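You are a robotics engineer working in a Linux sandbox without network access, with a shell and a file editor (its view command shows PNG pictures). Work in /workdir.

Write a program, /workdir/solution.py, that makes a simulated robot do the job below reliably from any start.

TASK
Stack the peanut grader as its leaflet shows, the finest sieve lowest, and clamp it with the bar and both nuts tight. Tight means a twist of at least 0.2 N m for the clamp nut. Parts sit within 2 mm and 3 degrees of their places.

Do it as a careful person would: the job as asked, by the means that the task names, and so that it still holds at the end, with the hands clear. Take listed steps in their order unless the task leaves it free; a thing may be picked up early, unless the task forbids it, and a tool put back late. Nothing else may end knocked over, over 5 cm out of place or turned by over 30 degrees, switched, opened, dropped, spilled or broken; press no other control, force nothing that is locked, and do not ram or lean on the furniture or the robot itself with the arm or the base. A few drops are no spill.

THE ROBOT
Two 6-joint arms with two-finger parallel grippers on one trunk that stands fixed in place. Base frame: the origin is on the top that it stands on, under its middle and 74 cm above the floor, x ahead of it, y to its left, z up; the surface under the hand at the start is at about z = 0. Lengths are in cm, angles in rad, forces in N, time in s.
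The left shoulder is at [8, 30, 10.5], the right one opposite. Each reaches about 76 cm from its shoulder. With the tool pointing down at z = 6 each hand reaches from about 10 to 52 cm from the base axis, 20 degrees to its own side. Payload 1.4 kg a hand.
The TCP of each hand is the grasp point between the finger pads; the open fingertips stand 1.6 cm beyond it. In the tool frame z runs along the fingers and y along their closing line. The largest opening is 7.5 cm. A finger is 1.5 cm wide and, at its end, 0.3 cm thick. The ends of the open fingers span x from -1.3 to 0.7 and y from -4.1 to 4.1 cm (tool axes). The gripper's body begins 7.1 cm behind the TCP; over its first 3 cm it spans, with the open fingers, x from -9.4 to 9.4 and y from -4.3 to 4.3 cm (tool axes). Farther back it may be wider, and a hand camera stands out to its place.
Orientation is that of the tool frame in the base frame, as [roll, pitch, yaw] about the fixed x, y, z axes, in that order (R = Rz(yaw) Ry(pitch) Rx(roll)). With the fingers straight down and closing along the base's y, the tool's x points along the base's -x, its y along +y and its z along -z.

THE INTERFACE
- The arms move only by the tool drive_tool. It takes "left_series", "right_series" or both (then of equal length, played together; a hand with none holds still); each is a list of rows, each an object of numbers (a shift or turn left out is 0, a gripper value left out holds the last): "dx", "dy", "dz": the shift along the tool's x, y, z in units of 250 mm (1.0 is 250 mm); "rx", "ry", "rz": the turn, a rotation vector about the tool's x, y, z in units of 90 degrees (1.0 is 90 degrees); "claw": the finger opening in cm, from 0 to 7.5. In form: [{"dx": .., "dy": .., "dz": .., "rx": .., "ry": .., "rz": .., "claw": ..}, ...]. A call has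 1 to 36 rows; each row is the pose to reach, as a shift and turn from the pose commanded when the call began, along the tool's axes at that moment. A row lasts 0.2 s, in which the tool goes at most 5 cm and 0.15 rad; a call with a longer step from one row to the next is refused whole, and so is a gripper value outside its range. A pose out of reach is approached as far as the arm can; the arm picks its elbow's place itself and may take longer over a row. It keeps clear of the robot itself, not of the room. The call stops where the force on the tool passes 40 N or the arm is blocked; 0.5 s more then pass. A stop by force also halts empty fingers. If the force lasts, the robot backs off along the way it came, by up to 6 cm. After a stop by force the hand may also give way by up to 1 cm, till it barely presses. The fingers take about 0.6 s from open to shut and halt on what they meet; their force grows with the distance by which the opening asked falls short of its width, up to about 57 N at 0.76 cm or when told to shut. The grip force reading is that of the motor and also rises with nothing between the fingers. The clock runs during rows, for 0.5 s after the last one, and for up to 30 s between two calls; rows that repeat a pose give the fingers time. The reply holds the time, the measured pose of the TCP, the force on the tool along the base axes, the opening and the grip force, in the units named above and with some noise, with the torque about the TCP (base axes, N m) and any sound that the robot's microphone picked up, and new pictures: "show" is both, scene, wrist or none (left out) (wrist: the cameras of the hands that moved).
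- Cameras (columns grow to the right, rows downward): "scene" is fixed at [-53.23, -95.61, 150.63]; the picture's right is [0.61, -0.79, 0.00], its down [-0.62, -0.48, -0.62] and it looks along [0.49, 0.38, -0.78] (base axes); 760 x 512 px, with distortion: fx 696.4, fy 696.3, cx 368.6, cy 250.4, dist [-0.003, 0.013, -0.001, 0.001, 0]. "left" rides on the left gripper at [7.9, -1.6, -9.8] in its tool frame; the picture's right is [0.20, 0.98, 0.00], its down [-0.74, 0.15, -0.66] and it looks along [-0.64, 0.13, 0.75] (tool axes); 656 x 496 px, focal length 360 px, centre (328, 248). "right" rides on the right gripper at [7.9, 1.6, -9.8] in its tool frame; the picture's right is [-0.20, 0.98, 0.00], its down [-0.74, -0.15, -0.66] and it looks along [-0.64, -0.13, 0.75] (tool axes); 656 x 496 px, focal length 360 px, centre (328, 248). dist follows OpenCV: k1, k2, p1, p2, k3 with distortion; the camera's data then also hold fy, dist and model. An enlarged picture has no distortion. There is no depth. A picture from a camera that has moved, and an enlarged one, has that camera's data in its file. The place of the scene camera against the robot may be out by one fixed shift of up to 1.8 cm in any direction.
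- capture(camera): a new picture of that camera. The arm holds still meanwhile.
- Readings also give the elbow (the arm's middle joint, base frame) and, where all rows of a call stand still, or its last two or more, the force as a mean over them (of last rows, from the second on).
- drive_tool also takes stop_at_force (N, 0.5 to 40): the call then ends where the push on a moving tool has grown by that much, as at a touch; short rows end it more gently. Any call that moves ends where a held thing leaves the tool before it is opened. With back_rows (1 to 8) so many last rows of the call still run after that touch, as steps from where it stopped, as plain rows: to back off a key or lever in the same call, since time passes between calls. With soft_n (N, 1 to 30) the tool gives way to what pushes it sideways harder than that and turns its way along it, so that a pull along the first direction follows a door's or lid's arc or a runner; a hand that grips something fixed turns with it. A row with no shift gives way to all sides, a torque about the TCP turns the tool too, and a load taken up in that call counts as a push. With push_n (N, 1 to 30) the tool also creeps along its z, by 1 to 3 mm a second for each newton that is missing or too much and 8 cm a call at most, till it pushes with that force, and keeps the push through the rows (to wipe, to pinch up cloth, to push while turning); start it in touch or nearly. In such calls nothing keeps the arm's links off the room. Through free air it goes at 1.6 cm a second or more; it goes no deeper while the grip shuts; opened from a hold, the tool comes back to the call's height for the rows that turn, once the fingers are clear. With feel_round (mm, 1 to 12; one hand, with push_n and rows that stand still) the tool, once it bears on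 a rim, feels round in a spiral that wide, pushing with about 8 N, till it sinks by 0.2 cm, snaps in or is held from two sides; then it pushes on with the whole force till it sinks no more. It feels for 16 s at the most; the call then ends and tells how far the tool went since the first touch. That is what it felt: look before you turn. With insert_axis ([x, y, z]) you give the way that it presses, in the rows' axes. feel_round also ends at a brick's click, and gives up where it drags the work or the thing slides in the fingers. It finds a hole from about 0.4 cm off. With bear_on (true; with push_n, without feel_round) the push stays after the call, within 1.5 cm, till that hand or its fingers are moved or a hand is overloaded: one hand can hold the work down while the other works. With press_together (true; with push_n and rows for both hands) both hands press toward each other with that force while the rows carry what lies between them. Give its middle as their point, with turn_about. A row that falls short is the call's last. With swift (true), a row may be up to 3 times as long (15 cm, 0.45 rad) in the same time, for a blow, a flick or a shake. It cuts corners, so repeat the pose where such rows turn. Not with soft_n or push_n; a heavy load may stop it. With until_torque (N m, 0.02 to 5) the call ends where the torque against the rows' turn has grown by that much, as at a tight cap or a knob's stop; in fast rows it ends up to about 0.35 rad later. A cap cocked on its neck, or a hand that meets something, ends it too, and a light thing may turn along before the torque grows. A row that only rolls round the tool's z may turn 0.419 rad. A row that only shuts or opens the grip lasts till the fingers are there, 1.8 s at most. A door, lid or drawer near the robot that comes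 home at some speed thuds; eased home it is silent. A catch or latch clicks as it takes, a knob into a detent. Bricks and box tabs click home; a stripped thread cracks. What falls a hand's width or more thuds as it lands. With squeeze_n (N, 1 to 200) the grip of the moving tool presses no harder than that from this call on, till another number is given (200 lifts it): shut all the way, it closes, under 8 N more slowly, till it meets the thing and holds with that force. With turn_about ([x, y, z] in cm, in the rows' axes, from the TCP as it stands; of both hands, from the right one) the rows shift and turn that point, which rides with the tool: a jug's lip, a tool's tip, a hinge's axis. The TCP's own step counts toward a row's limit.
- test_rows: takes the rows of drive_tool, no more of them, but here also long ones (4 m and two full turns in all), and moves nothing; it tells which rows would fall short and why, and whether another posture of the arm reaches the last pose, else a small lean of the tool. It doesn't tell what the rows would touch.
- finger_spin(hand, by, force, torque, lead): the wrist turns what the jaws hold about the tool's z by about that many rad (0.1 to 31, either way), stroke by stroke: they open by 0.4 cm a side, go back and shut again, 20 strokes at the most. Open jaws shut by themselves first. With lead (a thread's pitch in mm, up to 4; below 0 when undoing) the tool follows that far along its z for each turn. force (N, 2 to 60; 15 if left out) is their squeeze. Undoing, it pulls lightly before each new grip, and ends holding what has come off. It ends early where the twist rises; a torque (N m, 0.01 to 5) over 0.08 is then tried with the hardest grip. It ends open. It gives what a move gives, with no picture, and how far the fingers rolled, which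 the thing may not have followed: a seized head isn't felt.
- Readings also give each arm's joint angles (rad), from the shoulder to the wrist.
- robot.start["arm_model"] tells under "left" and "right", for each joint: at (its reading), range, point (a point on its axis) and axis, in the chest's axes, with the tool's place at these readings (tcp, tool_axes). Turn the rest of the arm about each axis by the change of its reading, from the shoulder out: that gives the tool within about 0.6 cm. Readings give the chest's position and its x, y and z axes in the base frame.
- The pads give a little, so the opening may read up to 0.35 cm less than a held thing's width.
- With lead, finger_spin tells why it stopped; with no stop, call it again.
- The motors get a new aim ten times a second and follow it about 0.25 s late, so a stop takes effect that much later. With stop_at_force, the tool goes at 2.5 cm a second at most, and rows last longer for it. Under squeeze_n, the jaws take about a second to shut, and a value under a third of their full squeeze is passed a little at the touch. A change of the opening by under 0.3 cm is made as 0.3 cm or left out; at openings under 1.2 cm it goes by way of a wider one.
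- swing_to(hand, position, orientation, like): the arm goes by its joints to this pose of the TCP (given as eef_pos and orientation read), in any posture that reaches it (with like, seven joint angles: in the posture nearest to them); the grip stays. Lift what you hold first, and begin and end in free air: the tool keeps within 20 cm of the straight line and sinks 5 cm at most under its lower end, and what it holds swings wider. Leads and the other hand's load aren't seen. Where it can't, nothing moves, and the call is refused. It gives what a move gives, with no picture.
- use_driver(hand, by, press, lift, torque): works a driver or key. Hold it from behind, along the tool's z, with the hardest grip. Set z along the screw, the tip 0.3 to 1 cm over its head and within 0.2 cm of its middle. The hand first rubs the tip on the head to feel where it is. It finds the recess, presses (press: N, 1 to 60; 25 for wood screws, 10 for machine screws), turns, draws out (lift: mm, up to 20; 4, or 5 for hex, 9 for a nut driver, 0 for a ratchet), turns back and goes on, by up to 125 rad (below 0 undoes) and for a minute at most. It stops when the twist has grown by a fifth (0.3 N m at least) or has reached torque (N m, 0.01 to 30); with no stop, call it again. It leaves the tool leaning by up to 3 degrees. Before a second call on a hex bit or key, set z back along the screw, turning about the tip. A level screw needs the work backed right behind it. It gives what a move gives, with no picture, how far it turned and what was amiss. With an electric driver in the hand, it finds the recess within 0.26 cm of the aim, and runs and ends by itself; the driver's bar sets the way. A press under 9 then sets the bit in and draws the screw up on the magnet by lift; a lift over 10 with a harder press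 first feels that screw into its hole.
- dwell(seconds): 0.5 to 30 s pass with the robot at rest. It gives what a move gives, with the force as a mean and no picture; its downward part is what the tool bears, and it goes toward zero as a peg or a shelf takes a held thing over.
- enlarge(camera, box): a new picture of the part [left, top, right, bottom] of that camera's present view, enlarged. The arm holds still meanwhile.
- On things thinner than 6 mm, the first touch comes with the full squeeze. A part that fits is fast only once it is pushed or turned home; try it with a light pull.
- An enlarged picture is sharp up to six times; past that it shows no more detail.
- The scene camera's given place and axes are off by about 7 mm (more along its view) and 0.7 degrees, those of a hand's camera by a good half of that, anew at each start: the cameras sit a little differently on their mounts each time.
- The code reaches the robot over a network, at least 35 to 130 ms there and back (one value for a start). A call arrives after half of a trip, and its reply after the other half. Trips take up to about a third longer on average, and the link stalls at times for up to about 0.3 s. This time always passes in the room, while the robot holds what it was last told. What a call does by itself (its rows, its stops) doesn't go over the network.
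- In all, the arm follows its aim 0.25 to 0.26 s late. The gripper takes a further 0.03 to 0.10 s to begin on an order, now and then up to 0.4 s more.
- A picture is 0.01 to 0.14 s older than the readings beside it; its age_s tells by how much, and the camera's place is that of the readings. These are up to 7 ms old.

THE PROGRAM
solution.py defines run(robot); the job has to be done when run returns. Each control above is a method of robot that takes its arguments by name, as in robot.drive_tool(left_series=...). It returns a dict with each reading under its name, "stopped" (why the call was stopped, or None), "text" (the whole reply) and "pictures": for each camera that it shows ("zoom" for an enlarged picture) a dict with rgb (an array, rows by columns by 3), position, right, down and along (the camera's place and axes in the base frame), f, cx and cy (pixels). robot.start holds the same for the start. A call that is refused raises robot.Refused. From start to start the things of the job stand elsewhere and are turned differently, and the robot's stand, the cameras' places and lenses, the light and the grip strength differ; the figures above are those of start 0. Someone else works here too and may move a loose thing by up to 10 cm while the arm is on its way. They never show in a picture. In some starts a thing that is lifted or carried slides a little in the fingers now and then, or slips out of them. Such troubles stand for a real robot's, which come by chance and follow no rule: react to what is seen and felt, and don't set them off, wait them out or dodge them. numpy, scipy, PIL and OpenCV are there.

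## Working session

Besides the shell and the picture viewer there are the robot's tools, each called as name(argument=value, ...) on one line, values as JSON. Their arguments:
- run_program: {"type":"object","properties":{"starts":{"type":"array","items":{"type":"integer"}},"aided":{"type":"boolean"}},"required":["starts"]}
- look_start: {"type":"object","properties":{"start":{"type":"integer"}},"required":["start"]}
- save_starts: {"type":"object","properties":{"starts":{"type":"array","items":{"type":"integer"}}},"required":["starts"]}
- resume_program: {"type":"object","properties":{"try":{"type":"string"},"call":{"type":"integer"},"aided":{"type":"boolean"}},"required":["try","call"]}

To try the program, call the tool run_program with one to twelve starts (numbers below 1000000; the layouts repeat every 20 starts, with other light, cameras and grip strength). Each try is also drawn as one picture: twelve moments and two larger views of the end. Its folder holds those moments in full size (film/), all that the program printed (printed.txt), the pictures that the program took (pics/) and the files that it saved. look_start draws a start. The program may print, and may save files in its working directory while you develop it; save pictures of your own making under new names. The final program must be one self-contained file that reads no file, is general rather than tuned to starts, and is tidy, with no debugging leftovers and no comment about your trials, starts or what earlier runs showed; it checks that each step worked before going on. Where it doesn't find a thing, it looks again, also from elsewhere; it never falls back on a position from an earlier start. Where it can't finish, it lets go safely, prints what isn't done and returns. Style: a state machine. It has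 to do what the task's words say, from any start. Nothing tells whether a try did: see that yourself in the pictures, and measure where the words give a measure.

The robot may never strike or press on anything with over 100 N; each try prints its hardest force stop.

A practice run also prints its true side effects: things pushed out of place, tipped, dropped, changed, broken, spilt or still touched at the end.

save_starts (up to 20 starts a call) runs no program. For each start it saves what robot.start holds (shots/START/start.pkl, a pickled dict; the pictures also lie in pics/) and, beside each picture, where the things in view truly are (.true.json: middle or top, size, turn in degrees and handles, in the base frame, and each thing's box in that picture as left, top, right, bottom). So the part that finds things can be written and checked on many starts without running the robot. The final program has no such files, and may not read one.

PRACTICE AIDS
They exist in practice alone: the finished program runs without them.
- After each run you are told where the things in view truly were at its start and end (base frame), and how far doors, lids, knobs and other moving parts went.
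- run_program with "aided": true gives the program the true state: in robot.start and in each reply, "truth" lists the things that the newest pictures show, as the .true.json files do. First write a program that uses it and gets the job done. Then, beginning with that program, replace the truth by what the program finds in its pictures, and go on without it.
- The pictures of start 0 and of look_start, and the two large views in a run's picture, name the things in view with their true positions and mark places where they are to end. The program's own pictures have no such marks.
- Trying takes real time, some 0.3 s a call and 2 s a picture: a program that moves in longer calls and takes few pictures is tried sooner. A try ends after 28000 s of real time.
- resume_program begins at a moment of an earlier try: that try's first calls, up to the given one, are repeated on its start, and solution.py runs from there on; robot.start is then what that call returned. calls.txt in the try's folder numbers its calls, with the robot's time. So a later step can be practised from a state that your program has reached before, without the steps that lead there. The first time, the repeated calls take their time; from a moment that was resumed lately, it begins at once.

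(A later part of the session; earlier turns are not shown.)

```bash
cd /workdir; cat src/20_shapes.py src/30_world.py
```

```text
# ---------------------------------------------------------------------------------------------------
# The things. Each has its origin in the middle of its underside; stand and bar lie along their x.

BOARD_TOP, BOARD_HALF = 1.2, np.array([38.0, 17.0])
POST_X, POST_TOP, SHOULDER, PLATE_TOP, COLLAR = 7.0, 20.3, 18.0, 1.4, 0.5
RING_HEIGHT, SKIRT, WALL_MIDDLE = 3.4, 0.65, 4.85
LID_HEIGHT, BAR_HEIGHT, NUT_HEIGHT, NUT_RADIUS = 2.8, 1.2, 1.4, 1.4
STACK = ("pan", "blue", "green", "yellow", "red", "lid")
SIEVES = STACK[1:-1]
NUTS = ("first nut", "second nut")
PARTS = STACK + ("bar",) + NUTS


@dataclass
class Box:
    half_x: float
    half_y: float
    low: float
    high: float

    def distance(self, x, y, z):
        return outside(np.abs(x) - self.half_x, np.abs(y) - self.half_y, np.maximum(self.low - z, z - self.high))

    def blocks(self, points, rays, near, far):
        for axis, half in enumerate((self.half_x, self.half_y)):
            near, far = clip_rays(points[:, axis], rays[:, axis], -half, half, near, far)
        return near < far


@dataclass
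class Tube:
    inner: float
    outer: float
    low: float
    high: float
    x: float = 0.0

    def distance(self, x, y, z):
        radius = np.hypot(x - self.x, y)
        across = np.maximum(radius - self.outer, self.inner - radius) if self.inner else radius - self.outer
        return outside(across, np.maximum(self.low - z, z - self.high))

    def blocks(self, points, rays, near, far):
        start = points[:, :2] - [self.x, 0]
        a, b, c = (rays[:, :2] ** 2).sum(1), (start * rays[:, :2]).sum(1), (start ** 2).sum(1)
        root = np.sqrt(np.maximum(b * b - a * (c - (self.outer - GRAZE) ** 2), 0))
        near, far = np.maximum(near, (-b - root) / a), np.minimum(far, (-b + root) / a)
        widest = np.maximum(near * (a * near + 2 * b), far * (a * far + 2 * b)) + c
        return (near < far) & (widest > (self.inner + GRAZE) ** 2 * (self.inner > 0))


GRAZE = 0.04


def outside(*gaps):
    """The signed distance from a solid, given the gaps to it along its axes."""
    return np.sqrt(sum(np.maximum(gap, 0) ** 2 for gap in gaps)) + np.minimum(np.max(gaps, axis=0), 0)


def clip_rays(start, rate, low, high, near, far):
    first, last = (low + GRAZE - start) / rate, (high - GRAZE - start) / rate
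    return np.maximum(near, np.minimum(first, last)), np.minimum(far, np.maximum(first, last))


def circle(radius, z, count, x=0.0):
    """Edge points as rows of place and direction."""
    angle = (np.arange(count) + 0.5) * 2 * np.pi / count
    return vector(x + radius * np.cos(angle), radius * np.sin(angle), z, -np.sin(angle), np.cos(angle), 0)


def segment(start, end, count):
    start, way = np.array(start, float), np.subtract(end, start)
    places = start + (np.arange(count)[:, None] + 0.5) / count * way
    return np.hstack([places, np.tile(way / norm(way), (count, 1))])


def rectangle(half_x, half_y, z, count_x, count_y):
    return np.vstack([segment([-half_x, s * half_y, z], [half_x, s * half_y, z], count_x) for s in (1, -1)]
                     + [segment([s * half_x, -half_y, z], [s * half_x, half_y, z], count_y) for s in (1, -1)])


def flanks(tube, eye, count):
    """The two lines that bound a tube as the eye sees it."""
    toward = eye[:2] - [tube.x, 0]
    angles = bearing(toward) + np.array([1, -1]) * np.arccos(min(1, tube.outer / (norm(toward) + 1e-9)))
    return np.vstack([segment([x, y, tube.low], [x, y, tube.high], count)
                      for x, y in zip(tube.x + tube.outer * np.cos(angles), tube.outer * np.sin(angles))])


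@dataclass
class Shape:
    """Solids for collisions and occlusion, edges and coloured spots for vision, balls for carrying."""
    solids: list
    edges: list
    outlines: list
    spots: dict
    balls: np.ndarray = None
    height: float = 0.0
    radius: float = 0.0
    round: bool = True


def rim_balls(z, size):
    return np.column_stack([circle(5 - size, z, 28)[:, :3], np.full(28, size)])


def ring_shape(colour):
    wall = Tube(4.71, 5.0, SKIRT, RING_HEIGHT)
    faces = [circle(radius, z, 16) for radius in (4.69, 5.0) for z in (1.3, 2.7)]
    return Shape([wall, Tube(0, 4.6, 0, SKIRT)],
                 [circle(4.98, 3.38, 56), circle(4.72, 3.31, 56), circle(5.0, 0.68, 32), circle(4.6, 0.1, 48), circle(4.7, 1.0, 32)],
                 [(wall, 10)],
                 {colour: np.vstack(faces), "not " + colour: circle(5.9, 0, 20)},
                 np.vstack([rim_balls(z, 0.6) for z in (0.6, 2.8)]), RING_HEIGHT, 5.0)


def lid_shape():
    knob = Tube(0, 1.35, 1.0, LID_HEIGHT)
    return Shape([Tube(0, 5.0, SKIRT, 1.0), Tube(0, 4.6, 0, SKIRT), knob],
                 [circle(5.0, 1.0, 64), circle(1.35, LID_HEIGHT, 24), circle(1.35, 1.0, 24)], [(knob, 6)],
                 {"steel": np.vstack([circle(2.8, 1.0, 12), circle(4.2, 1.0, 16)]), "not steel": circle(5.9, 0, 20),
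                  "black": np.vstack([circle(0.7, LID_HEIGHT, 8), circle(1.35, 1.9, 12)])},
                 rim_balls(0.5, 0.5), LID_HEIGHT, 5.0)


def bar_shape():
    holes = [circle(0.5, BAR_HEIGHT, 16, x) for x in (POST_X, -POST_X)]
    beyond = [segment([9.6 * x, 1.2 * y, BAR_HEIGHT], [13 * x, 1.2 * y, BAR_HEIGHT], 4) for x in (1, -1) for y in (1, -1)]
    return Shape([Box(8.6, 1.2, 0, BAR_HEIGHT)],
                 [rectangle(8.6, 1.2, BAR_HEIGHT, 16, 7), rectangle(8.6, 1.2, 0, 12, 5)] + holes, [],
                 {"steel": rectangle(5.5, 0.6, BAR_HEIGHT, 10, 1), "not steel": rectangle(9.6, 2.2, 0, 10, 2),
                  "not edge": np.vstack(beyond)},
                 np.vstack([chain([-8, y, 0.6], [8, y, 0.6], 17, 0.6) for y in (0.6, -0.6)]), BAR_HEIGHT, 8.7, False)


def nut_shape():
    head = Tube(0.43, NUT_RADIUS, 0.4, NUT_HEIGHT)
    return Shape([head, Tube(0.43, 0.85, 0, 0.4)],
                 [circle(1.38, NUT_HEIGHT, 28), circle(1.38, 0.4, 28), circle(0.85, 0, 16), circle(0.42, NUT_HEIGHT - 0.03, 10)],
                 [(head, 4)],
                 {"black": np.vstack([circle(0.9, NUT_HEIGHT, 10), circle(NUT_RADIUS, 0.9, 12), circle(1.1, 0.4, 10)]),
                  "not black": np.vstack([circle(2.2, 0, 12), circle(2.2, NUT_HEIGHT, 12)])},
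                 np.column_stack([circle(0.7, 0.7, 6)[:, :3], np.full(6, 0.7)]), NUT_HEIGHT, NUT_RADIUS)


def stand_shape():
    posts = [Tube(0, 0.69, PLATE_TOP, SHOULDER, x) for x in (POST_X, -POST_X)]
    studs = [Tube(0, 0.39, SHOULDER, POST_TOP - 0.3, x) for x in (POST_X, -POST_X)]
    edges = [rectangle(9.46, 6.21, PLATE_TOP - GRAZE, 30, 20), rectangle(9.46, 6.21, 0, 15, 10)]
    edges += [circle(radius, z, 32) for radius in (4.74, 5.24) for z in (PLATE_TOP, PLATE_TOP + COLLAR)]
    edges += [circle(radius, z, 10, x) for x in (POST_X, -POST_X)
              for radius, z in ((0.69, SHOULDER), (0.69, PLATE_TOP), (0.3, POST_TOP))]
    slate = [rectangle(8.6, 5.5, PLATE_TOP, 8, 5), circle(3.0, PLATE_TOP, 10)]
    return Shape([Box(9.46, 6.21, 0, PLATE_TOP - GRAZE), Tube(4.74, 5.24, 1.0, PLATE_TOP + COLLAR)] + posts + studs,
                 edges, [(post, 24) for post in posts] + [(stud, 4) for stud in studs],
                 {"slate": np.vstack(slate), "not slate": rectangle(10.6, 7.3, 0, 9, 6)},
                 None, POST_TOP, 11.4, False)


def posts_shape():
    """The stand without its plate, for pictures that show only its upper part."""
    stand = stand_shape()
    edges = [circle(radius, z, 16, x) for x in (POST_X, -POST_X) for radius, z in ((0.69, SHOULDER), (0.3, POST_TOP))]
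    return replace(stand, edges=edges, outlines=[(tube, count + 6) for tube, count in stand.outlines], spots={})


def board_shape():
    return Shape([Box(*BOARD_HALF, 0, BOARD_TOP)],
                 [rectangle(*BOARD_HALF, BOARD_TOP, 70, 32), rectangle(*BOARD_HALF, 0, 35, 16)], [],
                 {"wood": rectangle(*BOARD_HALF - 1.5, BOARD_TOP, 30, 14), "not wood": rectangle(*BOARD_HALF + 1.5, 0, 30, 14)},
                 None, BOARD_TOP, 41.7, False)


SHAPES = {"board": board_shape(), "stand": stand_shape(), "posts": posts_shape(), "pan": ring_shape("steel"),
          "lid": lid_shape(), "bar": bar_shape(),
          **{name: ring_shape(name) for name in SIEVES}, **{name: nut_shape() for name in NUTS}}


def distance(solids, frame, points):
    x, y, z = np.moveaxis((points - frame[:3, 3]) @ frame[:3, :3], -1, 0)
    return np.min([solid.distance(x, y, z) for solid in solids], axis=0)


def centre_of(name, frame):
    return apply(frame, SHAPES[name].height / 2 * UP)


def edge_gap(board, points):
    """How far inside the board's edge the points lie."""
    return (BOARD_HALF - np.abs(apply(inverse(board), points)[..., :2])).min(-1)


def hidden(solids, frame, points, eye):
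    """Which points the solids hide from the eye."""
    back = inverse(frame)
    points = apply(back, points)
    rays = apply(back, eye) - points
    rays[np.abs(rays) < 1e-9] = 1e-9
    out = np.zeros(len(points), bool)
    for solid in solids:
        out |= solid.blocks(points, rays, *clip_rays(points[:, 2], rays[:, 2], solid.low, solid.high, 0, 1))
    return out
# ---------------------------------------------------------------------------------------------------
# What stands where, and how the hands get about in it

ROOMY = 4.0
CLUTTER = BOARD_TOP + RING_HEIGHT
CEILING = 58.0
MAST = [Tube(0, 6.0, 0, 9), Tube(0, 4.0, 0, 80)]
ARM_FOOT = [Box(4.5, 10.0, 0, 1.2)]
ARM_COLUMN = [Tube(0, 6.8, 0, 16)]
LEAFLET = [Box(23.0, 1.0, 0, 33.0)]
LEAFLET_SLOPE = 33 * DEG
WORK_MIDDLE, WORK_HALF = np.array([33.0, -7.0]), np.array([27.0, 56.0])
UNKNOWN = [Box(14.0, 70.0, 0, BOARD_TOP + POST_TOP)]


@dataclass
class Load:
    """A thing in the hand, with its pose in the tool's frame."""
    name: str
    frame: np.ndarray
    measured: bool = False


class World:
    def __init__(self):
        self.things = {}
        self.built = []
        self.arms = {}
        self.empty_places = []

    def leaflet(self):
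        """The frame of the leaflet, were it to stand right behind the board."""
        board = self.things["board"]
        along = wrap(bearing(board[:3, 0]) + np.pi / 2, np.pi) - np.pi / 2
        return flat(*board[:2, 3], 0, along) @ pose(turn(0, -LEAFLET_SLOPE), [0, BOARD_HALF[1] + 1, 0])

    def is_open(self, name, frames):
        """Whether a part can lie in these poses: not in another thing's place, and not where a close look showed none."""
        shape, centres = SHAPES[name], centre_of(name, frames)
        along, behind, _ = np.moveaxis(apply(inverse(self.leaflet()), centres), -1, 0)
        free = (centres[..., 2] > -1) & ((behind < -2.8) | (np.abs(along) > LEAFLET[0].half_x))
        known = [(other, centre_of(other, at)) for other, at in self.things.items() if other != name]
        for other, centre in known + self.empty_places:
            if SHAPES[other].height == shape.height and other in PARTS:
                free &= norm(centres - centre) > min(2.2, 0.45 * shape.radius + 0.9)
        for other, _ in known:
            solids, at = SHAPES[other].solids, self.things[other]
            on_top = (centres[..., 2] > at[2, 3] + shape.height / 2 + 0.5) | (other == "board")
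            aside = distance(solids, at, centres * [1, 1, 0] + (at[2, 3] + 0.3) * UP) > 0.5 * shape.radius * shape.round
            free &= (on_top | aside) & (distance(solids, at, centres) > -0.3)
        return free

    def bearers(self, frame):
        """The stand and what is stacked on it, if the pose lies on them."""
        stand = self.things["stand"]
        if frame[2, 3] < stand[2, 3] + 1 or norm(frame[:2, 3] - stand[:2, 3]) > 10:
            return set()
        return {name for name, at in self.things.items()
                if name != "board" and at[2, 3] < frame[2, 3] and norm(at[:2, 3] - stand[:2, 3]) < 2}

    def obstacles(self, arm):
        """Name, solids, frame, radius and height of all that this arm must keep off."""
        for name, frame in self.things.items():
            shape = SHAPES[name]
            yield name, shape.solids, frame, shape.radius, shape.height + shape.radius * slant(frame)
        yield "mast", MAST, np.eye(4), 6, 80
        for other in self.arms.values():
            base = arm_base(other.hand) * [1, 1, 0]
            yield "foot", ARM_FOOT, flat(*base), 11, 1.2
            way = (other.tool[:3, 3] - base) * [1, 1, 0]
            if other is arm:
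                yield "column", ARM_COLUMN, flat(*base), 7, 16
            else:
                half = norm(way) / 2 + 8
                yield "arm", [Box(half, 7.0, 0, 55)], flat(*(base + way / 2), bearing(way)), half + 4, 55
        if "board" in self.things:
            yield "leaflet", LEAFLET, self.leaflet(), 32, 30
        else:
            yield "unknown", UNKNOWN, flat(40, 0, 0), 75, 22

    def clearance(self, arm, tools, opening, load=None, touch=None, floor=0.0):
        """How far the arm and its load stay from everything and from its joints' limits, up to ROOMY.

        With touch (the things that the fingers are meant to meet), the fingers may also come near the table.
        """
        tools = np.asarray(tools)
        joints = joints_for(arm.hand, tools.reshape(-1, 4, 4))
        result = np.minimum(ROOMY, joint_room(joints - arm.offsets))
        live = np.flatnonzero(result > -8)
        fingers, body = finger_balls(opening), body_balls(arm.hand, opening)
        balls = [fingers, body]
        if load is not None:
            carried = SHAPES[load.name].balls
            balls.append(np.column_stack([apply(load.frame, carried[:, :3]), carried[:, 3]]))
        balls = np.vstack(balls)
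        links, link_sizes = link_balls(skeleton(arm.hand, joints[live])[1])
        points = np.concatenate([apply(tools.reshape(-1, 4, 4)[live], balls[:, :3]), links], 1)
        sizes = np.r_[balls[:, 3], link_sizes]
        is_finger, is_link = np.arange(len(sizes)) < len(fingers), np.arange(len(sizes)) >= len(balls)
        to_floor = np.where(is_finger & (touch is not None), 8.0, 1.0)
        x, y, bottom = points[..., 0], points[..., 1], points[..., 2] - sizes
        middle = self.things["board"][1, 3] if "board" in self.things else np.nan
        walls = np.min([np.fmax(middle + 60, 42) - y, y - np.fmin(middle - 70, -42), CEILING - points[..., 2]], axis=0)
        gaps = np.minimum((bottom - floor * ~is_link) * to_floor, walls - sizes)
        for name, solids, frame, radius, height in self.obstacles(arm):
            if load is not None and name == load.name:
                continue
            reach = radius + ROOMY + sizes
            if name in ("column", "foot"):
                reach[is_link] = 0
            elif touch is not None and name in touch:
                reach[is_finger] = 0
            near = np.nonzero((bottom < frame[2, 3] + height + ROOMY) & (np.abs(x - frame[0, 3]) < reach)
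                              & (np.abs(y - frame[1, 3]) < reach))
            gap = distance(solids, frame, points[near]) - sizes[near[1]]
            gaps[near] = np.minimum(gaps[near], gap * to_floor[near[1]] if name == "board" else gap)
        camera = points[:, len(fingers) + len(body) - 1, None]
        own = (norm(camera - links[:, :8]) - link_sizes[:8]).min(1, initial=99) - 2.5
        result[live] = np.minimum(result[live], np.minimum(gaps.min(1), own))
        return result.reshape(tools.shape[:-2])

    def route(self, arm, goal, want):
        """A way for the tool to the goal, short and, with a load, low, with the room wanted or as near to it as can be."""
        ends = np.array([to_params(arm.tool), to_params(goal)])
        scale = np.array([1, 1, 1, 13, 15, 15])

        def trace(vias, count):
            corners = np.concatenate([np.tile(ends[0], (len(vias), 1, 1)), vias, np.tile(ends[1], (len(vias), 1, 1))], 1)
            marks = np.cumsum(np.pad(norm(np.diff(corners, axis=1) * scale) + 1e-6, ((0, 0), (1, 0))), 1)
            along = marks[:, -1:] * np.linspace(0, 1, count + 1)
            shares = np.clip((along[..., None] - marks[:, None, :-1]) / np.diff(marks)[:, None], 0, 1)
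            return ends[0] + shares @ np.diff(corners, axis=1), along

        def judge(vias, count, want):
            params, along = trace(vias, count)
            room = self.clearance(arm, from_params(params), arm.opening, arm.load, floor=CLUTTER + 0.8 - want)
            need = np.minimum(want, np.minimum(room[:, :1] + 0.3 * along, room[:, -1:] + 0.3 * (along[:, -1:] - along)))
            lack = np.maximum(need - room, 0)
            cost = along[:, -1] * (1 + 30 * (lack ** 2).mean(1)) + 30 * lack.max(1)
            return cost + (0 if arm.load is None else 2 * params[..., 2].mean(1)), lack.max(1), along[:, -1]

        thirds = ends[0] + np.array([[1 / 3], [2 / 3]]) * (ends[1] - ends[0])
        back = np.array([np.r_[-tool[:3, 2], 0, 0, 0] for tool in (arm.tool, goal)])
        vias = np.array([thirds] + [ends + [0, 0, rise, 0, 0.02 * rise, 0] for rise in (3, 6, 10, 15)]
                        + [ends + 3 * back, ends + 8 * back])
        jitter = np.array([6, 6, 5, 0.3, 0.15, 0.03])
        length = norm((ends[1] - ends[0]) * scale)
        for attempt in range(30):
            count, wanted = int(length / 2.5) + 8, max(1.1, want - 0.12 * max(0, attempt - 3))
            cost, _, lengths = judge(vias, count, wanted)
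            order = np.argsort(cost)[:10]
            best, length = vias[order[:1]], lengths[order[0]]
            if attempt not in (1, 2) and judge(best, 3 * count, wanted)[1][0] < 0.25 + 0.015 * attempt:
                return from_params(trace(best, int(length / 2.2) + 1)[0][0, 1:])
            noise = RANDOM.normal(size=(130, 2, 6)) * jitter * RANDOM.choice([0.25, 0.6, 1.3, 2.2], (130, 1, 1))
            vias = np.concatenate([vias[order], vias[RANDOM.choice(order, 130)] + noise])
        raise Trouble(f"the {arm.hand} hand finds no free way")
```

```bash
cd /workdir; cat src/40_plans.py; cat lib/dev.py
```

```text
# ---------------------------------------------------------------------------------------------------
# Choosing grips

LEANS = np.arange(10, 76, 5) * DEG
HOVER, RETREAT = 5.0, 2.5
DESCENT = np.outer([HOVER, 2, 0], UP)
GOOD_ROOM, LEAST_ROOM = 2.2, 0.3
TUMBLED = 35 * DEG
LIKE = [35, 0.8]


@dataclass
class Transfer:
    """One pick and place. The goal is the thing's seat, or a stop on the way where the grip can change.

    Lean, side and heading give the grip at the pick; hold is the tool's pose at the goal, in the goal's axes.
    """
    name: str
    arm: "Arm"
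    lean: float
    side: float
    heading: float
    goal: np.ndarray
    hold: np.ndarray
    final: bool


@dataclass
class Stroke:
    """The arc of headings along which a hand turns a nut down."""
    arm: "Arm"
    lean: float
    first: float
    last: float
    merit: float

    def tools(self, nut):
        count = int((self.first - self.last) / (6 * DEG)) + 2
        return grip_pose(NUTS[0], nut, np.linspace(self.first, self.last, count), self.lean)


def is_ring(name):
    return name in STACK[:-1]


def grip_opening(name):
    return 2.4 if is_ring(name) else 3.3 if name == "bar" else 4.6


def release_opening(name):
    return 1.6 if is_ring(name) else 3.3 if name == "bar" else 4.2


def grip_pose(name, frame, heading, lean, side=0.0):
    """The tool's pose for a grip: on a ring's wall to one side, on the bar at or before its middle, else centred."""
    fingers = leaning(0.0, lean)
    pad = fingers @ ([-0.5, 0, 0.4] if is_ring(name) else [0, 0, 1.1])
    lowest = np.minimum((fingers @ [0.6, 0, 1.6])[..., 2], (fingers @ [-0.4, 0, 1.6])[..., 2])
    ahead, aside = (3.0 * side, 0.0) if name == "bar" else (0.0, WALL_MIDDLE * side)
    within = pose(fingers, vector(ahead - pad[..., 0], aside, (1.25 if name in STACK else 0.27) - lowest))
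    return pose(upright(frame[:3, 2]) @ turn(2, heading), frame[:3, 3]) @ within


def tumbled_grip(frame, heading, lean):
    """The tool's pose for a grip across the head of a nut that does not stand upright."""
    if np.sin(slant(frame)) > 0.3:
        heading = heading + wrap(bearing(frame[:3, 2]) - heading, np.pi)
    fingers = leaning(heading, lean)
    place = apply(frame, 0.9 * UP) - fingers @ [0, 0, 1.0]
    ground = apply(frame, np.vstack(SHAPES[NUTS[0]].edges)[:, :3])[:, 2].min()
    lowest = place[..., 2] + np.minimum((fingers @ [0.6, 0, 1.6])[..., 2], (fingers @ [-0.4, 0, 1.6])[..., 2])
    return pose(fingers, place + np.maximum(ground + 0.2 - lowest, 0)[..., None] * UP)


def sides_for(name):
    return np.array([1.0, -1.0] if is_ring(name) else [0.0, -1.0, 1.0] if name == "bar" else [0.0])


def headings_for(name, frame, step):
    if name == "bar":
        return wrap(bearing(upright(frame[:3, 2]).T @ frame[:3, 0]) + np.array([0, np.pi]))
    return np.arange(-165, 166, step) * DEG


def beside(hand, tools):
    """The shift of the held bar that uncovers the studs to the hand's camera."""
    return 2.6 * SIDE[hand] * tools[..., :3, 1] * [1, 1, 0]


def approach(name, hand, tools, side, stand):
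    """Shifts from the tool's pose at a seat, in the order in which the thing comes in; the last is the hand's way out."""
    if name not in STACK:
        aside = beside(hand, tools) * (name == "bar")
        tip = (POST_TOP - SHOULDER - (0 if name == "bar" else BAR_HEIGHT)) * UP
        return np.stack([aside + tip + 1.8 * UP, aside + tip + 0.6 * UP, 0 * aside + tip, 0 * aside,
                         0 * aside + (RETREAT + (name in NUTS)) * UP], -2)
    way = side * (tools[..., :3, 1] @ stand[:3, 1]) if is_ring(name) else tools[..., :3, 2] @ stand[:3, 1]
    out = -np.sign(way + 1e-9)[..., None] * stand[:3, 1] * (-1 if is_ring(name) else 1)
    return np.stack([far * out + high * UP for far, high in ((11.5, 2.4), (7.5, 2.4), (3.5, 2.2), (0, 1.6), (0, 0), (0, RETREAT))], -2)


def grip_table(world, name, frame, seat=False, step=5):
    """The room that each grip (arm, lean, side) has on a thing at this pose, and its best heading."""
    headings = headings_for(name, frame, step)
    lean, side, heading = np.meshgrid(LEANS, sides_for(name), headings, indexing="ij")
    tools = grip_pose(name, frame, heading, lean, side)
    touch = world.bearers(frame) | {name}
    opening = release_opening(name) if seat else grip_opening(name)
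    rooms, best = [], []
    for arm in world.arms.values():
        shifts = approach(name, arm.hand, tools, side, world.things["stand"]) if seat else DESCENT
        room = world.clearance(arm, shifted(tools[..., None, :, :], shifts), opening, touch=touch)
        room = np.minimum(room.min(-1), GOOD_ROOM + 1)
        if seat and name in NUTS:
            room = np.min([np.roll(room, back, -1) for back in range(13)], axis=0)
        askew = np.abs(wrap(heading - bearing(frame[:3, 3] - arm_base(arm.hand))))
        merit = np.minimum(room, GOOD_ROOM) + 0.2 * (room - GOOD_ROOM - 1) - 0.1 * askew
        rooms.append(merit.max(-1) + 0.4)
        best.append(headings[merit.argmax(-1)])
    return np.array(rooms), np.array(best)


def free_spots(world, name, count):
    """Poses on the board where a thing could be put down, the roomiest first."""
    board, shape = world.things["board"], SHAPES[name]
    along, across, yaw = grid(np.arange(-30, 31, 5), np.arange(-12, 13, 4), [0] if shape.round else np.arange(6) * np.pi / 6)
    spots = board @ flat(along, across, BOARD_TOP, yaw)
    points = apply(spots, shape.balls[:, :3])
    room = np.full(len(spots), 7.0)
    for other, frame in world.things.items():
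        if other not in (name, "board"):
            room = np.minimum(room, distance(SHAPES[other].solids, frame, points).min(1))
    score = room - 0.08 * norm(spots[:, :2, 3] - [30, 0]) + RANDOM.uniform(0, 2, len(spots))
    return [spots[i] for i in np.argsort(-score) if room[i] > 2.5][:count]


def stops_for(world, name):
    """Where a thing can rest while the grip changes. On top of the stack, bar and nuts can be taken from the side."""
    stops = free_spots(world, name, 30 if name == "bar" else 10)
    if name == "bar":
        across = bearing(world.things["stand"][:3, 0])
        knob = world.things["lid"][:3, 3] + LID_HEIGHT * UP
        stops += [flat(*knob, across + angle * DEG) for angle in range(40, 141, 10)]
    if name in NUTS:
        stops.append(shifted(world.things["bar"], BAR_HEIGHT * UP))
    return stops


def plan_transfer(world, name, seats):
    """The first step of the roomiest way to bring a thing to one of the seats."""
    liking = -LIKE[1] * np.abs(LEANS - (40 if name == "bar" else 35 if name in NUTS else LIKE[0]) * DEG)[:, None] - 0.3 * (sides_for(name) > 0) * (name == "bar")
    frames = [world.things[name]] + seats
    tables = [grip_table(world, name, frame, seat=index > 0) for index, frame in enumerate(frames)]

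    def link(first, second):
        rooms = np.minimum(tables[first][0], tables[second][0])
        merit = rooms + 0.1 * (tables[first][0] + tables[second][0]) + liking
        choice = np.unravel_index(merit.argmax(), merit.shape)
        return rooms[choice], choice

    worth = {index: np.inf for index in range(1, len(frames))}
    if max(link(0, index)[0] for index in worth) < 1.3:
        frames += stops_for(world, name)
        tables += [grip_table(world, name, frame, step=15) for frame in frames[len(tables):]]
        for _ in range(2):
            worth |= {stop: max(min(link(stop, onward)[0], value) for onward, value in worth.items()) - 0.3
                      for stop in range(len(seats) + 1, len(frames))}
    goal = max(worth, key=lambda index: min(link(0, index)[0] - 0.3 * (index > len(seats)), worth[index]))
    room, choice = link(0, goal)
    if room < LEAST_ROOM:
        raise Trouble(f"no grip reaches the {name}")
    arm, lean, side = list(world.arms.values())[choice[0]], LEANS[choice[1]], sides_for(name)[choice[2]]
    hold = inverse(frames[goal]) @ grip_pose(name, frames[goal], tables[goal][1][choice], lean, side)
    LIKE.append(room)
    return Transfer(name, arm, lean, side, tables[0][1][choice], frames[goal], hold, goal <= len(seats))


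def plan_righting(world, name):
    """A transfer that pitches a tumbled nut as near to upright as the hand can, and sets it down to fall flat."""
    frame, spots = world.things[name], np.array(free_spots(world, name, 8))
    heading, lean = grid(np.arange(-150, 151, 15) * DEG, np.arange(-35, 56, 5) * DEG)
    picks, fingers = tumbled_grip(frame, heading, lean), leaning(heading, lean)
    places = pose(fingers, spots[:, None, :3, 3] + 1.3 * UP - fingers @ [0, 0, 1.0])
    tilts = np.arccos(np.clip(frame[:3, 2] @ picks[:, :3, :3] @ fingers[:, 2].T, -1, 1))
    best, plan = -np.inf, None
    for arm in world.arms.values():
        at_pick, at_place = (world.clearance(arm, shifted(tools[..., None, :, :], DESCENT), grip_opening(name),
                                             touch={name}).min(-1) for tools in (picks, places))
        rooms = np.minimum(at_pick[:, None], at_place.max(0))
        merit = np.where(rooms > LEAST_ROOM, np.minimum(rooms, 1.5) - np.maximum(tilts, 0.3) / (15 * DEG), -np.inf)
        merit += RANDOM.uniform(0, 0.1, len(lean))
        pick, place = np.unravel_index(merit.argmax(), merit.shape)
        if merit[pick, place] > best:
            spot, hold = at_place[:, place].argmax(), inverse(frame) @ picks[pick]
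            goal = places[spot, place] @ inverse(hold)
            goal = shifted(goal, (BOARD_TOP - apply(goal, np.vstack(SHAPES[name].edges)[:, :3])[:, 2].min()) * UP)
            best, plan = merit[pick, place], Transfer(name, arm, lean[pick], 0.0, heading[pick], goal, hold, False)
    if plan is None:
        raise Trouble(f"no grip reaches the tumbled {name}")
    return plan


def clamped(load):
    """The load's pose nearest to the one noted that the shut fingers allow: square between them, and centred."""
    frame = load.frame
    for axis in (2, 0) if load.name == "bar" else (2,):
        along = frame[:3, axis]
        frame = nudged(frame, np.r_[0, 0, 0, np.cross(along, along * [1, 0, 1] / norm(along * [1, 0, 1]))])
    return shifted(frame, [0, np.sign(frame[1, 3]) * WALL_MIDDLE * is_ring(load.name) - frame[1, 3], 0])


def tool_for(load, goal, hold):
    """The tool's pose that brings the load to a goal, held about as planned."""
    yaw = bearing((hold @ load.frame)[:3, 0])
    return goal @ flat(0, 0, 0, yaw if SHAPES[load.name].round else np.pi * np.round(yaw / np.pi)) @ inverse(load.frame)


def orbit(tool, frame, angles):
    """The tool's poses as it turns about a frame's z axis."""
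    return frame @ flat(0, 0, 0, angles) @ inverse(frame) @ tool


def best_stroke(world, arms, leans, nut):
    """The long and roomy stroke that turns a nut down best."""
    headings = np.arange(-165, 166, 5) * DEG
    tools = grip_pose(NUTS[0], nut, *np.meshgrid(headings, leans))
    strokes = []
    for arm in arms:
        rooms = np.min([world.clearance(arm, shifted(tools, rise * UP), release_opening(NUTS[0]), touch=set(world.things))
                        for rise in (0, 1.5)], axis=0)
        for lean, room in zip(leans, rooms):
            for count in range(5, 27):
                least = np.lib.stride_tricks.sliding_window_view(room, count).min(1)
                start = least.argmax()
                merit = 3 * min(least[start], 1.6) + 0.2 * least[start] + 0.12 * count - 3 * abs(lean - 35 * DEG)
                if least[start] > LEAST_ROOM:
                    strokes.append(Stroke(arm, lean, headings[start + count - 1], headings[start], merit))
    if not strokes:
        raise Trouble("no hand has room to turn the nut")
    return max(strokes, key=lambda stroke: stroke.merit)


def view_poses(world, arm, target, nearest, farthest, opening):
    """Tool poses with room to spare from which the hand's camera has a point in view below the fingers."""
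    count = 1500
    radial = bearing(target - arm_base(arm.hand))
    rot = leaning(radial + RANDOM.uniform(-1.6, 1.6, count), RANDOM.uniform(-10, 50, count) * DEG,
                  RANDOM.uniform(-0.3, 0.3, count))
    rays = vector(RANDOM.uniform(-0.25, 0.25, count), RANDOM.uniform(-0.38, -0.15, count), 1)
    within = apply(arm.mount, rays * RANDOM.uniform(nearest, farthest, (count, 1)))
    tools = pose(rot, target - (rot @ within[..., None])[..., 0])
    return tools[(world.clearance(arm, tools, opening) > 3.5) & (tools[:, 2, 3] > 9)]


def clarity(shot, points, cameras=None):
    """How well a shot shows each point on the table, from 0 to 1, or would if it were taken from other cameras' poses."""
    cameras = shot.camera if cameras is None else cameras
    rays = cameras[..., None, :3, 3] - points
    shown = shot.shows(apply(shot.camera @ inverse(cameras), points).reshape(-1, 3)).reshape(rays.shape[:-1])
    return shown * ramp(rays[..., 2] / norm(rays), 0.3, 0.75) * np.minimum(1, 0.11 * shot.focal / norm(rays))


def plan_sweep(world, places, shots, count):
    """Arms and tool poses whose pictures add most to what the shots show of some places."""
    options, views = [], []
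    for arm in world.arms.values():
        params = RANDOM.uniform([12, -5, 9, -2.2, -0.4, -0.5], [48, 52, 34, 2.2, 0.9, 0.5], (5000, 6))
        tools = from_params(params * [1, SIDE[arm.hand], 1, 1, 1, 1])
        tools = tools[joint_margin(joints_for(arm.hand, tools)) > 0.1]
        tools = tools[world.clearance(arm, tools, arm.opening) > 3.0]
        options += [(arm, tool) for tool in tools]
        views.append(clarity(arm.shot(arm.robot.start["pictures"][arm.hand]), places, tools @ arm.mount))
    views, chosen = np.vstack(views), []
    cover = sum((clarity(shot, places) for shot in shots), np.zeros(len(places)))
    eyes = np.array([(tool @ arm.mount)[:3, 3] for arm, tool in options])
    while len(chosen) < count and views.any():
        best = (-np.expm1(-2 * views) @ np.exp(-2 * cover)).argmax()
        chosen.append(options[best])
        cover += views[best]
        views[norm(eyes - eyes[best]) < 8] = 0
    return sorted(chosen, key=lambda option: (option[0].hand, to_params(option[1])[3]))


def rest_pose(world, arm):
    """A pose out of the other arm's way, swung as far outward as there is room."""
    height = 18.0 if "board" in world.things else 28.0
    swing = SIDE[arm.hand] * np.array([45, 35, 25, 15, 5, 0, -10]) * DEG
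    tools = pose(leaning(swing, (height - 3) * 1.3 * DEG), arm_base(arm.hand) + vector(30 * np.cos(swing), 30 * np.sin(swing), height - 10.5))
    return tools[np.argmax(np.minimum(world.clearance(arm, tools, 2.4), 3.0))]
import sys,time,pickle,copy,traceback; sys.path.insert(0,'/workdir'); sys.path.insert(0,'/workdir/lib')
import main as m; from main import *
from feas import from_truth
np.set_printoptions(precision=2,suppress=True,linewidth=200)
STD=('t:','stops so far','left_','right_','chest','head pan','right joints allow','left joints allow')
LOG=None
def log(*a):
    global LOG
    if LOG is None: LOG=open('log.txt','w')
    print(*a,file=LOG,flush=True)
class Tap:
    def __init__(s,robot): s.r=robot; s.n=0; s.start=robot.start; s.Refused=robot.Refused; s.truth=robot.start.get('truth'); s.t=0
    def __getattr__(s,k):
        f=getattr(s.r,k)
        def g(**a):
            r=f(**a); s.n+=1; x=[l for l in r['text'].split('\n') if not l.startswith(STD) and l.strip() and 'picture' not in l]; s.truth=r.pop('truth',None) or s.truth; s.t=r.get('t',s.t)
            if k not in('capture','enlarge') and (x or r['stopped']): log(f'      [{s.n} {k}]',r['stopped'],' | '.join(x)[:300])
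            return r
        return g
SHOTS=[]
def extra(shot):
    a=getattr(shot,'arm',None)
    return a and dict(command=None if a.command is None else joints_for(a.hand,a.command),reply={k:v for k,v in a.reply.items() if k.startswith(a.hand)},mount=a.mount,given=a.given_mount,offsets=a.offsets,load=a.load and (a.load.name,a.load.frame))
def install(tap):
    init=Shot.__init__
    def shot_init(s,p,c,g):
        init(s,p,c,g); s.id=len(SHOTS); s.call=tap.n; s.truth=tap.truth; SHOTS.append(None)
    Shot.__init__=shot_init
    loc=m.locate
    def locate_(shot,scene,names,cov,frame=None,shapes=SHAPES):
        f=loc(shot,scene,names,cov,frame,shapes); f.shot=shot.id
        if SHOTS[shot.id] is None:
            SHOTS[shot.id]=1; pickle.dump(dict(jpg=cv2.imencode('.png',shot.rgb)[1],f=shot.focal,c=shot.centre+.5,gains=shot.gains,free=np.packbits(shot.free),hand=getattr(getattr(shot,'arm',None),'hand','scene'),truth=shot.truth,call=shot.call,joints=getattr(shot,'joints',None),extra=extra(shot)),open(f's{shot.id}.pkl','wb'))
        pickle.dump((shot.id,shot.camera,dict(scene),list(names),cov,frame,None if shapes is SHAPES else shapes,copy.copy(f)),open('fits.pkl','ab')); locate_.n+=1
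        log(f'        fit {locate_.n-1} s{shot.id} {names[0]}{"+" if len(names)>1 else ""} ev {f.evidence:.2f} m {f.matched:.2f} seen {f.seen:.2f} step {f.step[:3]} {f.step[3:]/DEG}')
        return f
    locate_.n=0; m.locate=locate_
def errors(job,tap,names=None):
    if not tap.truth: return ''
    L=from_truth(tap.start['truth'])|from_truth(tap.truth) if not job.world.built else from_truth(tap.truth); out=[]
    L|={k:v for k,v in from_truth(tap.start['truth']).items() if k in NUTS and not job.world.built}
    for n,T in job.world.things.items():
        if names and n not in names: continue
        c=[L[k] for k in (NUTS if n in NUTS else [n]) if k in L]
        if c:
            e=min((T[:3,3]-x[:3,3] for x in c),key=norm); out.append(f'{n} {e}')
    return ' '.join(out)
def true_rel(tap,name):
    """true pose of a part in the true stand's axes"""
    if not tap.truth: return ''
    L=from_truth(tap.truth)
    c=[k for k in (NUTS if name in NUTS else [name]) if k in L]
    if 'stand' in L: tap.stand=L['stand']
    if not c or not hasattr(tap,'stand'): return ''
    k=max(c,key=lambda k:L[k][2,3]); return f'TRUE {apply(inverse(tap.stand),L[k][:3,3])} tilt {slant(L[k])/DEG:.0f}'
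def snapshot(job):
    w=job.world
    return dict(things=dict(w.things),built=list(w.built),state=job.eyes.calibration.state.copy(),cov=job.eyes.calibration.covariance.copy(),scene=job.eyes.scene_camera,sg=job.eyes.scene_gains,
      arms={h:dict(lag=a.lag.copy(),command=a.command,load=a.load,gains=a.gains,given_mount=a.given_mount) for h,a in w.arms.items()},tight=list(job.tight),name=job.name,pictures={k:dict(p,rgb=p['rgb'] if k=='scene' else p['rgb'][::8,::8]) for k,p in job.robot.start['pictures'].items()})
MOVES=[]; T0=time.time()
def instrument(tap,stop=None):
    def wrapm(cls,n,post):
        f=getattr(cls,n)
        def g(s,*a,**k):
            r=f(s,*a,**k); post(s,r,*a); return r
        g.__name__=n; setattr(cls,n,g)
    wrapm(Job,'sight',lambda s,r:log(f'    sight [{tap.n}] {r[:3]} {r[3:]/DEG} load {s.plan.arm.load.frame[:3,3]} F {s.plan.arm.reply[s.plan.arm.hand+"_wrist_force"]} {true_rel(tap,s.name)}'))
    wrapm(Eyes,'placed',lambda s,r,n,*a:log(f'    placed [{tap.n}] {n}',None if r is None else f'{r[:3,3]} tilt {slant(r)/DEG:.1f}',true_rel(tap,n)))
    wrapm(Arm,'shut',lambda s,r,*a:log(f'    shut [{tap.n}] {s.opening}'))
    pt=m.plan_transfer
    def pt_(*a,f=pt):
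        p=f(*a); log(f'    plan {p.name} {p.arm.hand} lean {p.lean/DEG:.0f} side {p.side} pick {p.heading/DEG:.0f} place {to_params(p.goal@p.hold)[3:5]/DEG} final {p.final} goal {p.goal[:3,3]} slant {slant(p.goal)/DEG:.0f}'); return p
    m.plan_transfer=pt_; pr=m.plan_righting; m.plan_righting=lambda *a:pt_(*a,f=pr)
    bs=m.best_stroke
    def bs_(*a):
        r=bs(*a); log(f'    stroke {r.arm.hand} lean {r.lean/DEG:.0f} {r.first/DEG:.0f}..{r.last/DEG:.0f} merit {r.merit:.1f}'); return r
    m.best_stroke=bs_
    ro=World.route
    def ro_(s,arm,goal,want):
        try: return ro(s,arm,goal,want)
        except Trouble:
            pickle.dump((s.things,s.built,{h:(a.tool,a.offsets,a.mount,a.opening,a.load) for h,a in s.arms.items()},arm.hand,goal,want),open(f'route{tap.n}.pkl','wb')); raise
    World.route=ro_
    fo=Arm.follow
    def fo_(s,t,free=True):
        fo(s,t,free)
        if not free and len(t)<=3 and s.opening<2.9 and s.load is None: log(f'    piece [{tap.n}] twist {s.twist} F {s.reply[s.hand+"_wrist_force"]} grip {s.reply[s.hand+"_grasp_force"]} lag {offset(s.tool,t[-1])[:3]} {offset(s.tool,t[-1])[5]/DEG:.1f}')
    Arm.follow=fo_
    rl=Arm.relax
    def rl_(s):
        log(f'    relax [{tap.n}] twist {s.twist} F {s.reply[s.hand+"_wrist_force"]} grip {s.reply[s.hand+"_grasp_force"]}'); rl(s)
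    Arm.relax=rl_
    wrapm(Job,'take_nut',lambda s,r:log(f'    idle {s.spin.idles} drift {s.spin.drift}'))
    sd=Arm.send; se=Arm.settle
    def sd_(s,c,*a,**k):
        q0=s.joints; sd(s,c,*a,**k); MOVES.append((tap.n,s.hand,q0,joints_for(s.hand,np.asarray(c)),s.joints,getattr(s,'aim',None)))
    def se_(s,goal,*a):
        s.aim=joints_for(s.hand,goal)-s.offsets; n=tap.n; e0=offset(s.tool,goal); se(s,goal,*a); s.aim=None; e=offset(s.tool,goal)
        log(f'        settle {tap.n-n} calls {e0[:3]} -> {e[:3]} {e[3:]/DEG}')
    Arm.send=sd_; Arm.settle=se_
def drive(robot,stop=lambda job,name:False,resume=None):
    tap=Tap(robot)
    if resume: tap.start=dict(robot.start,pictures=pickle.load(open(resume,'rb')).get('pictures') or pickle.load(open('/workdir/shots/19/start.pkl','rb'))['pictures'])
    install(tap); instrument(tap); job=Job(tap); st=job.lift_hands; seq=[]
    if resume:
        S=pickle.load(open(resume,'rb')); w=job.world; w.things=S['things']; w.built=S['built']; job.tight=S['tight']; c=job.eyes.calibration; c.state=S['state']; c.covariance=S['cov']
        job.eyes.scene_camera=S['scene']; job.calibrated=True; job.eyes.scene_gains=S['sg']
        for h,a in w.arms.items(): a.__dict__.update(S['arms'][h])
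        for n in ['stand']+w.built:
            T=w.things[n]; w.things[n]=flat(*T[:2,3],BOARD_TOP+PLATE_TOP+NESTING*STACK.index(n) if n in STACK else T[2,3],bearing(T[:3,0]))
        c.publish(); st=job.choose
    try:
      while st is not None:
        nm=st.__name__
        if nm=='choose': pickle.dump(snapshot(job),open(f'snap{tap.n}.pkl','wb'))
        if stop(job,nm): break
        log(f'{nm} {job.name} [{tap.n}] t={tap.t:.0f} cpu={time.process_time():.0f} real={time.time()-T0:.0f}'); seq.append((nm,job.name))
        try: st=st()
        except (Trouble,tap.Refused) as e:
            log('  TROUBLE',e); print(f'[{tap.n}] {nm}: {e}'); job.trouble,st=e,job.recover
        if nm in('take_stock','survey'): log('  ',errors(job,tap,None if nm=='take_stock' else ['stand','board']),'MISSING',[n for n in PARTS if n not in job.world.things])
    except Exception: traceback.print_exc(file=sys.stdout); log(traceback.format_exc())
    pickle.dump(MOVES,open('moves.pkl','wb'))
    if tap.truth:
        tap.capture(camera='scene'); L=from_truth(tap.truth)
        if 'stand' in L: print('END',' '.join(f"{n[:3]} {apply(inverse(L['stand']),L[n][:3,3])+[0,0,.05]}" for n in PARTS if n in L))
    print('built',len(job.world.built),'tight',len(job.tight),'setbacks',job.setbacks,'calls',tap.n,'t',tap.t,f'cpu {time.process_time():.0f}')
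    return job
def quick_nuts():
    tn=Job.turn_nut
    def turn_nut(s):
        if s.spin.count<2: return tn(s)
        arm=s.spin.stroke.arm; s.see_nut(arm); s.tight.append(s.name); arm.line(shifted(arm.tool,2.5*UP)); return s.choose
    Job.turn_nut=turn_nut
def pack(sh): return dict(png=cv2.imencode('.png',sh.rgb)[1],f=sh.focal,c=sh.centre+.5,gains=sh.gains,free=np.packbits(sh.free),camera=sh.camera,hand=getattr(sh.arm,'hand','scene'))
def stock_dump():
    """stop after take_stock and save all that it works on"""
    sp=Eyes.spot; keep={}
    def spot(s,name,shots,*a):
        if not keep:
            s.robot.capture(camera='scene'); keep['x']=1
            pickle.dump(dict(shots=[pack(x) for x in shots],small=pack(s.overview(1)),things=dict(s.world.things),truth=s.robot.truth,arms={h:(a.tool,a.offsets,a.mount) for h,a in s.world.arms.items()}),open('stock.pkl','wb'))
        return sp(s,name,shots,*a)
    Eyes.spot=spot
```

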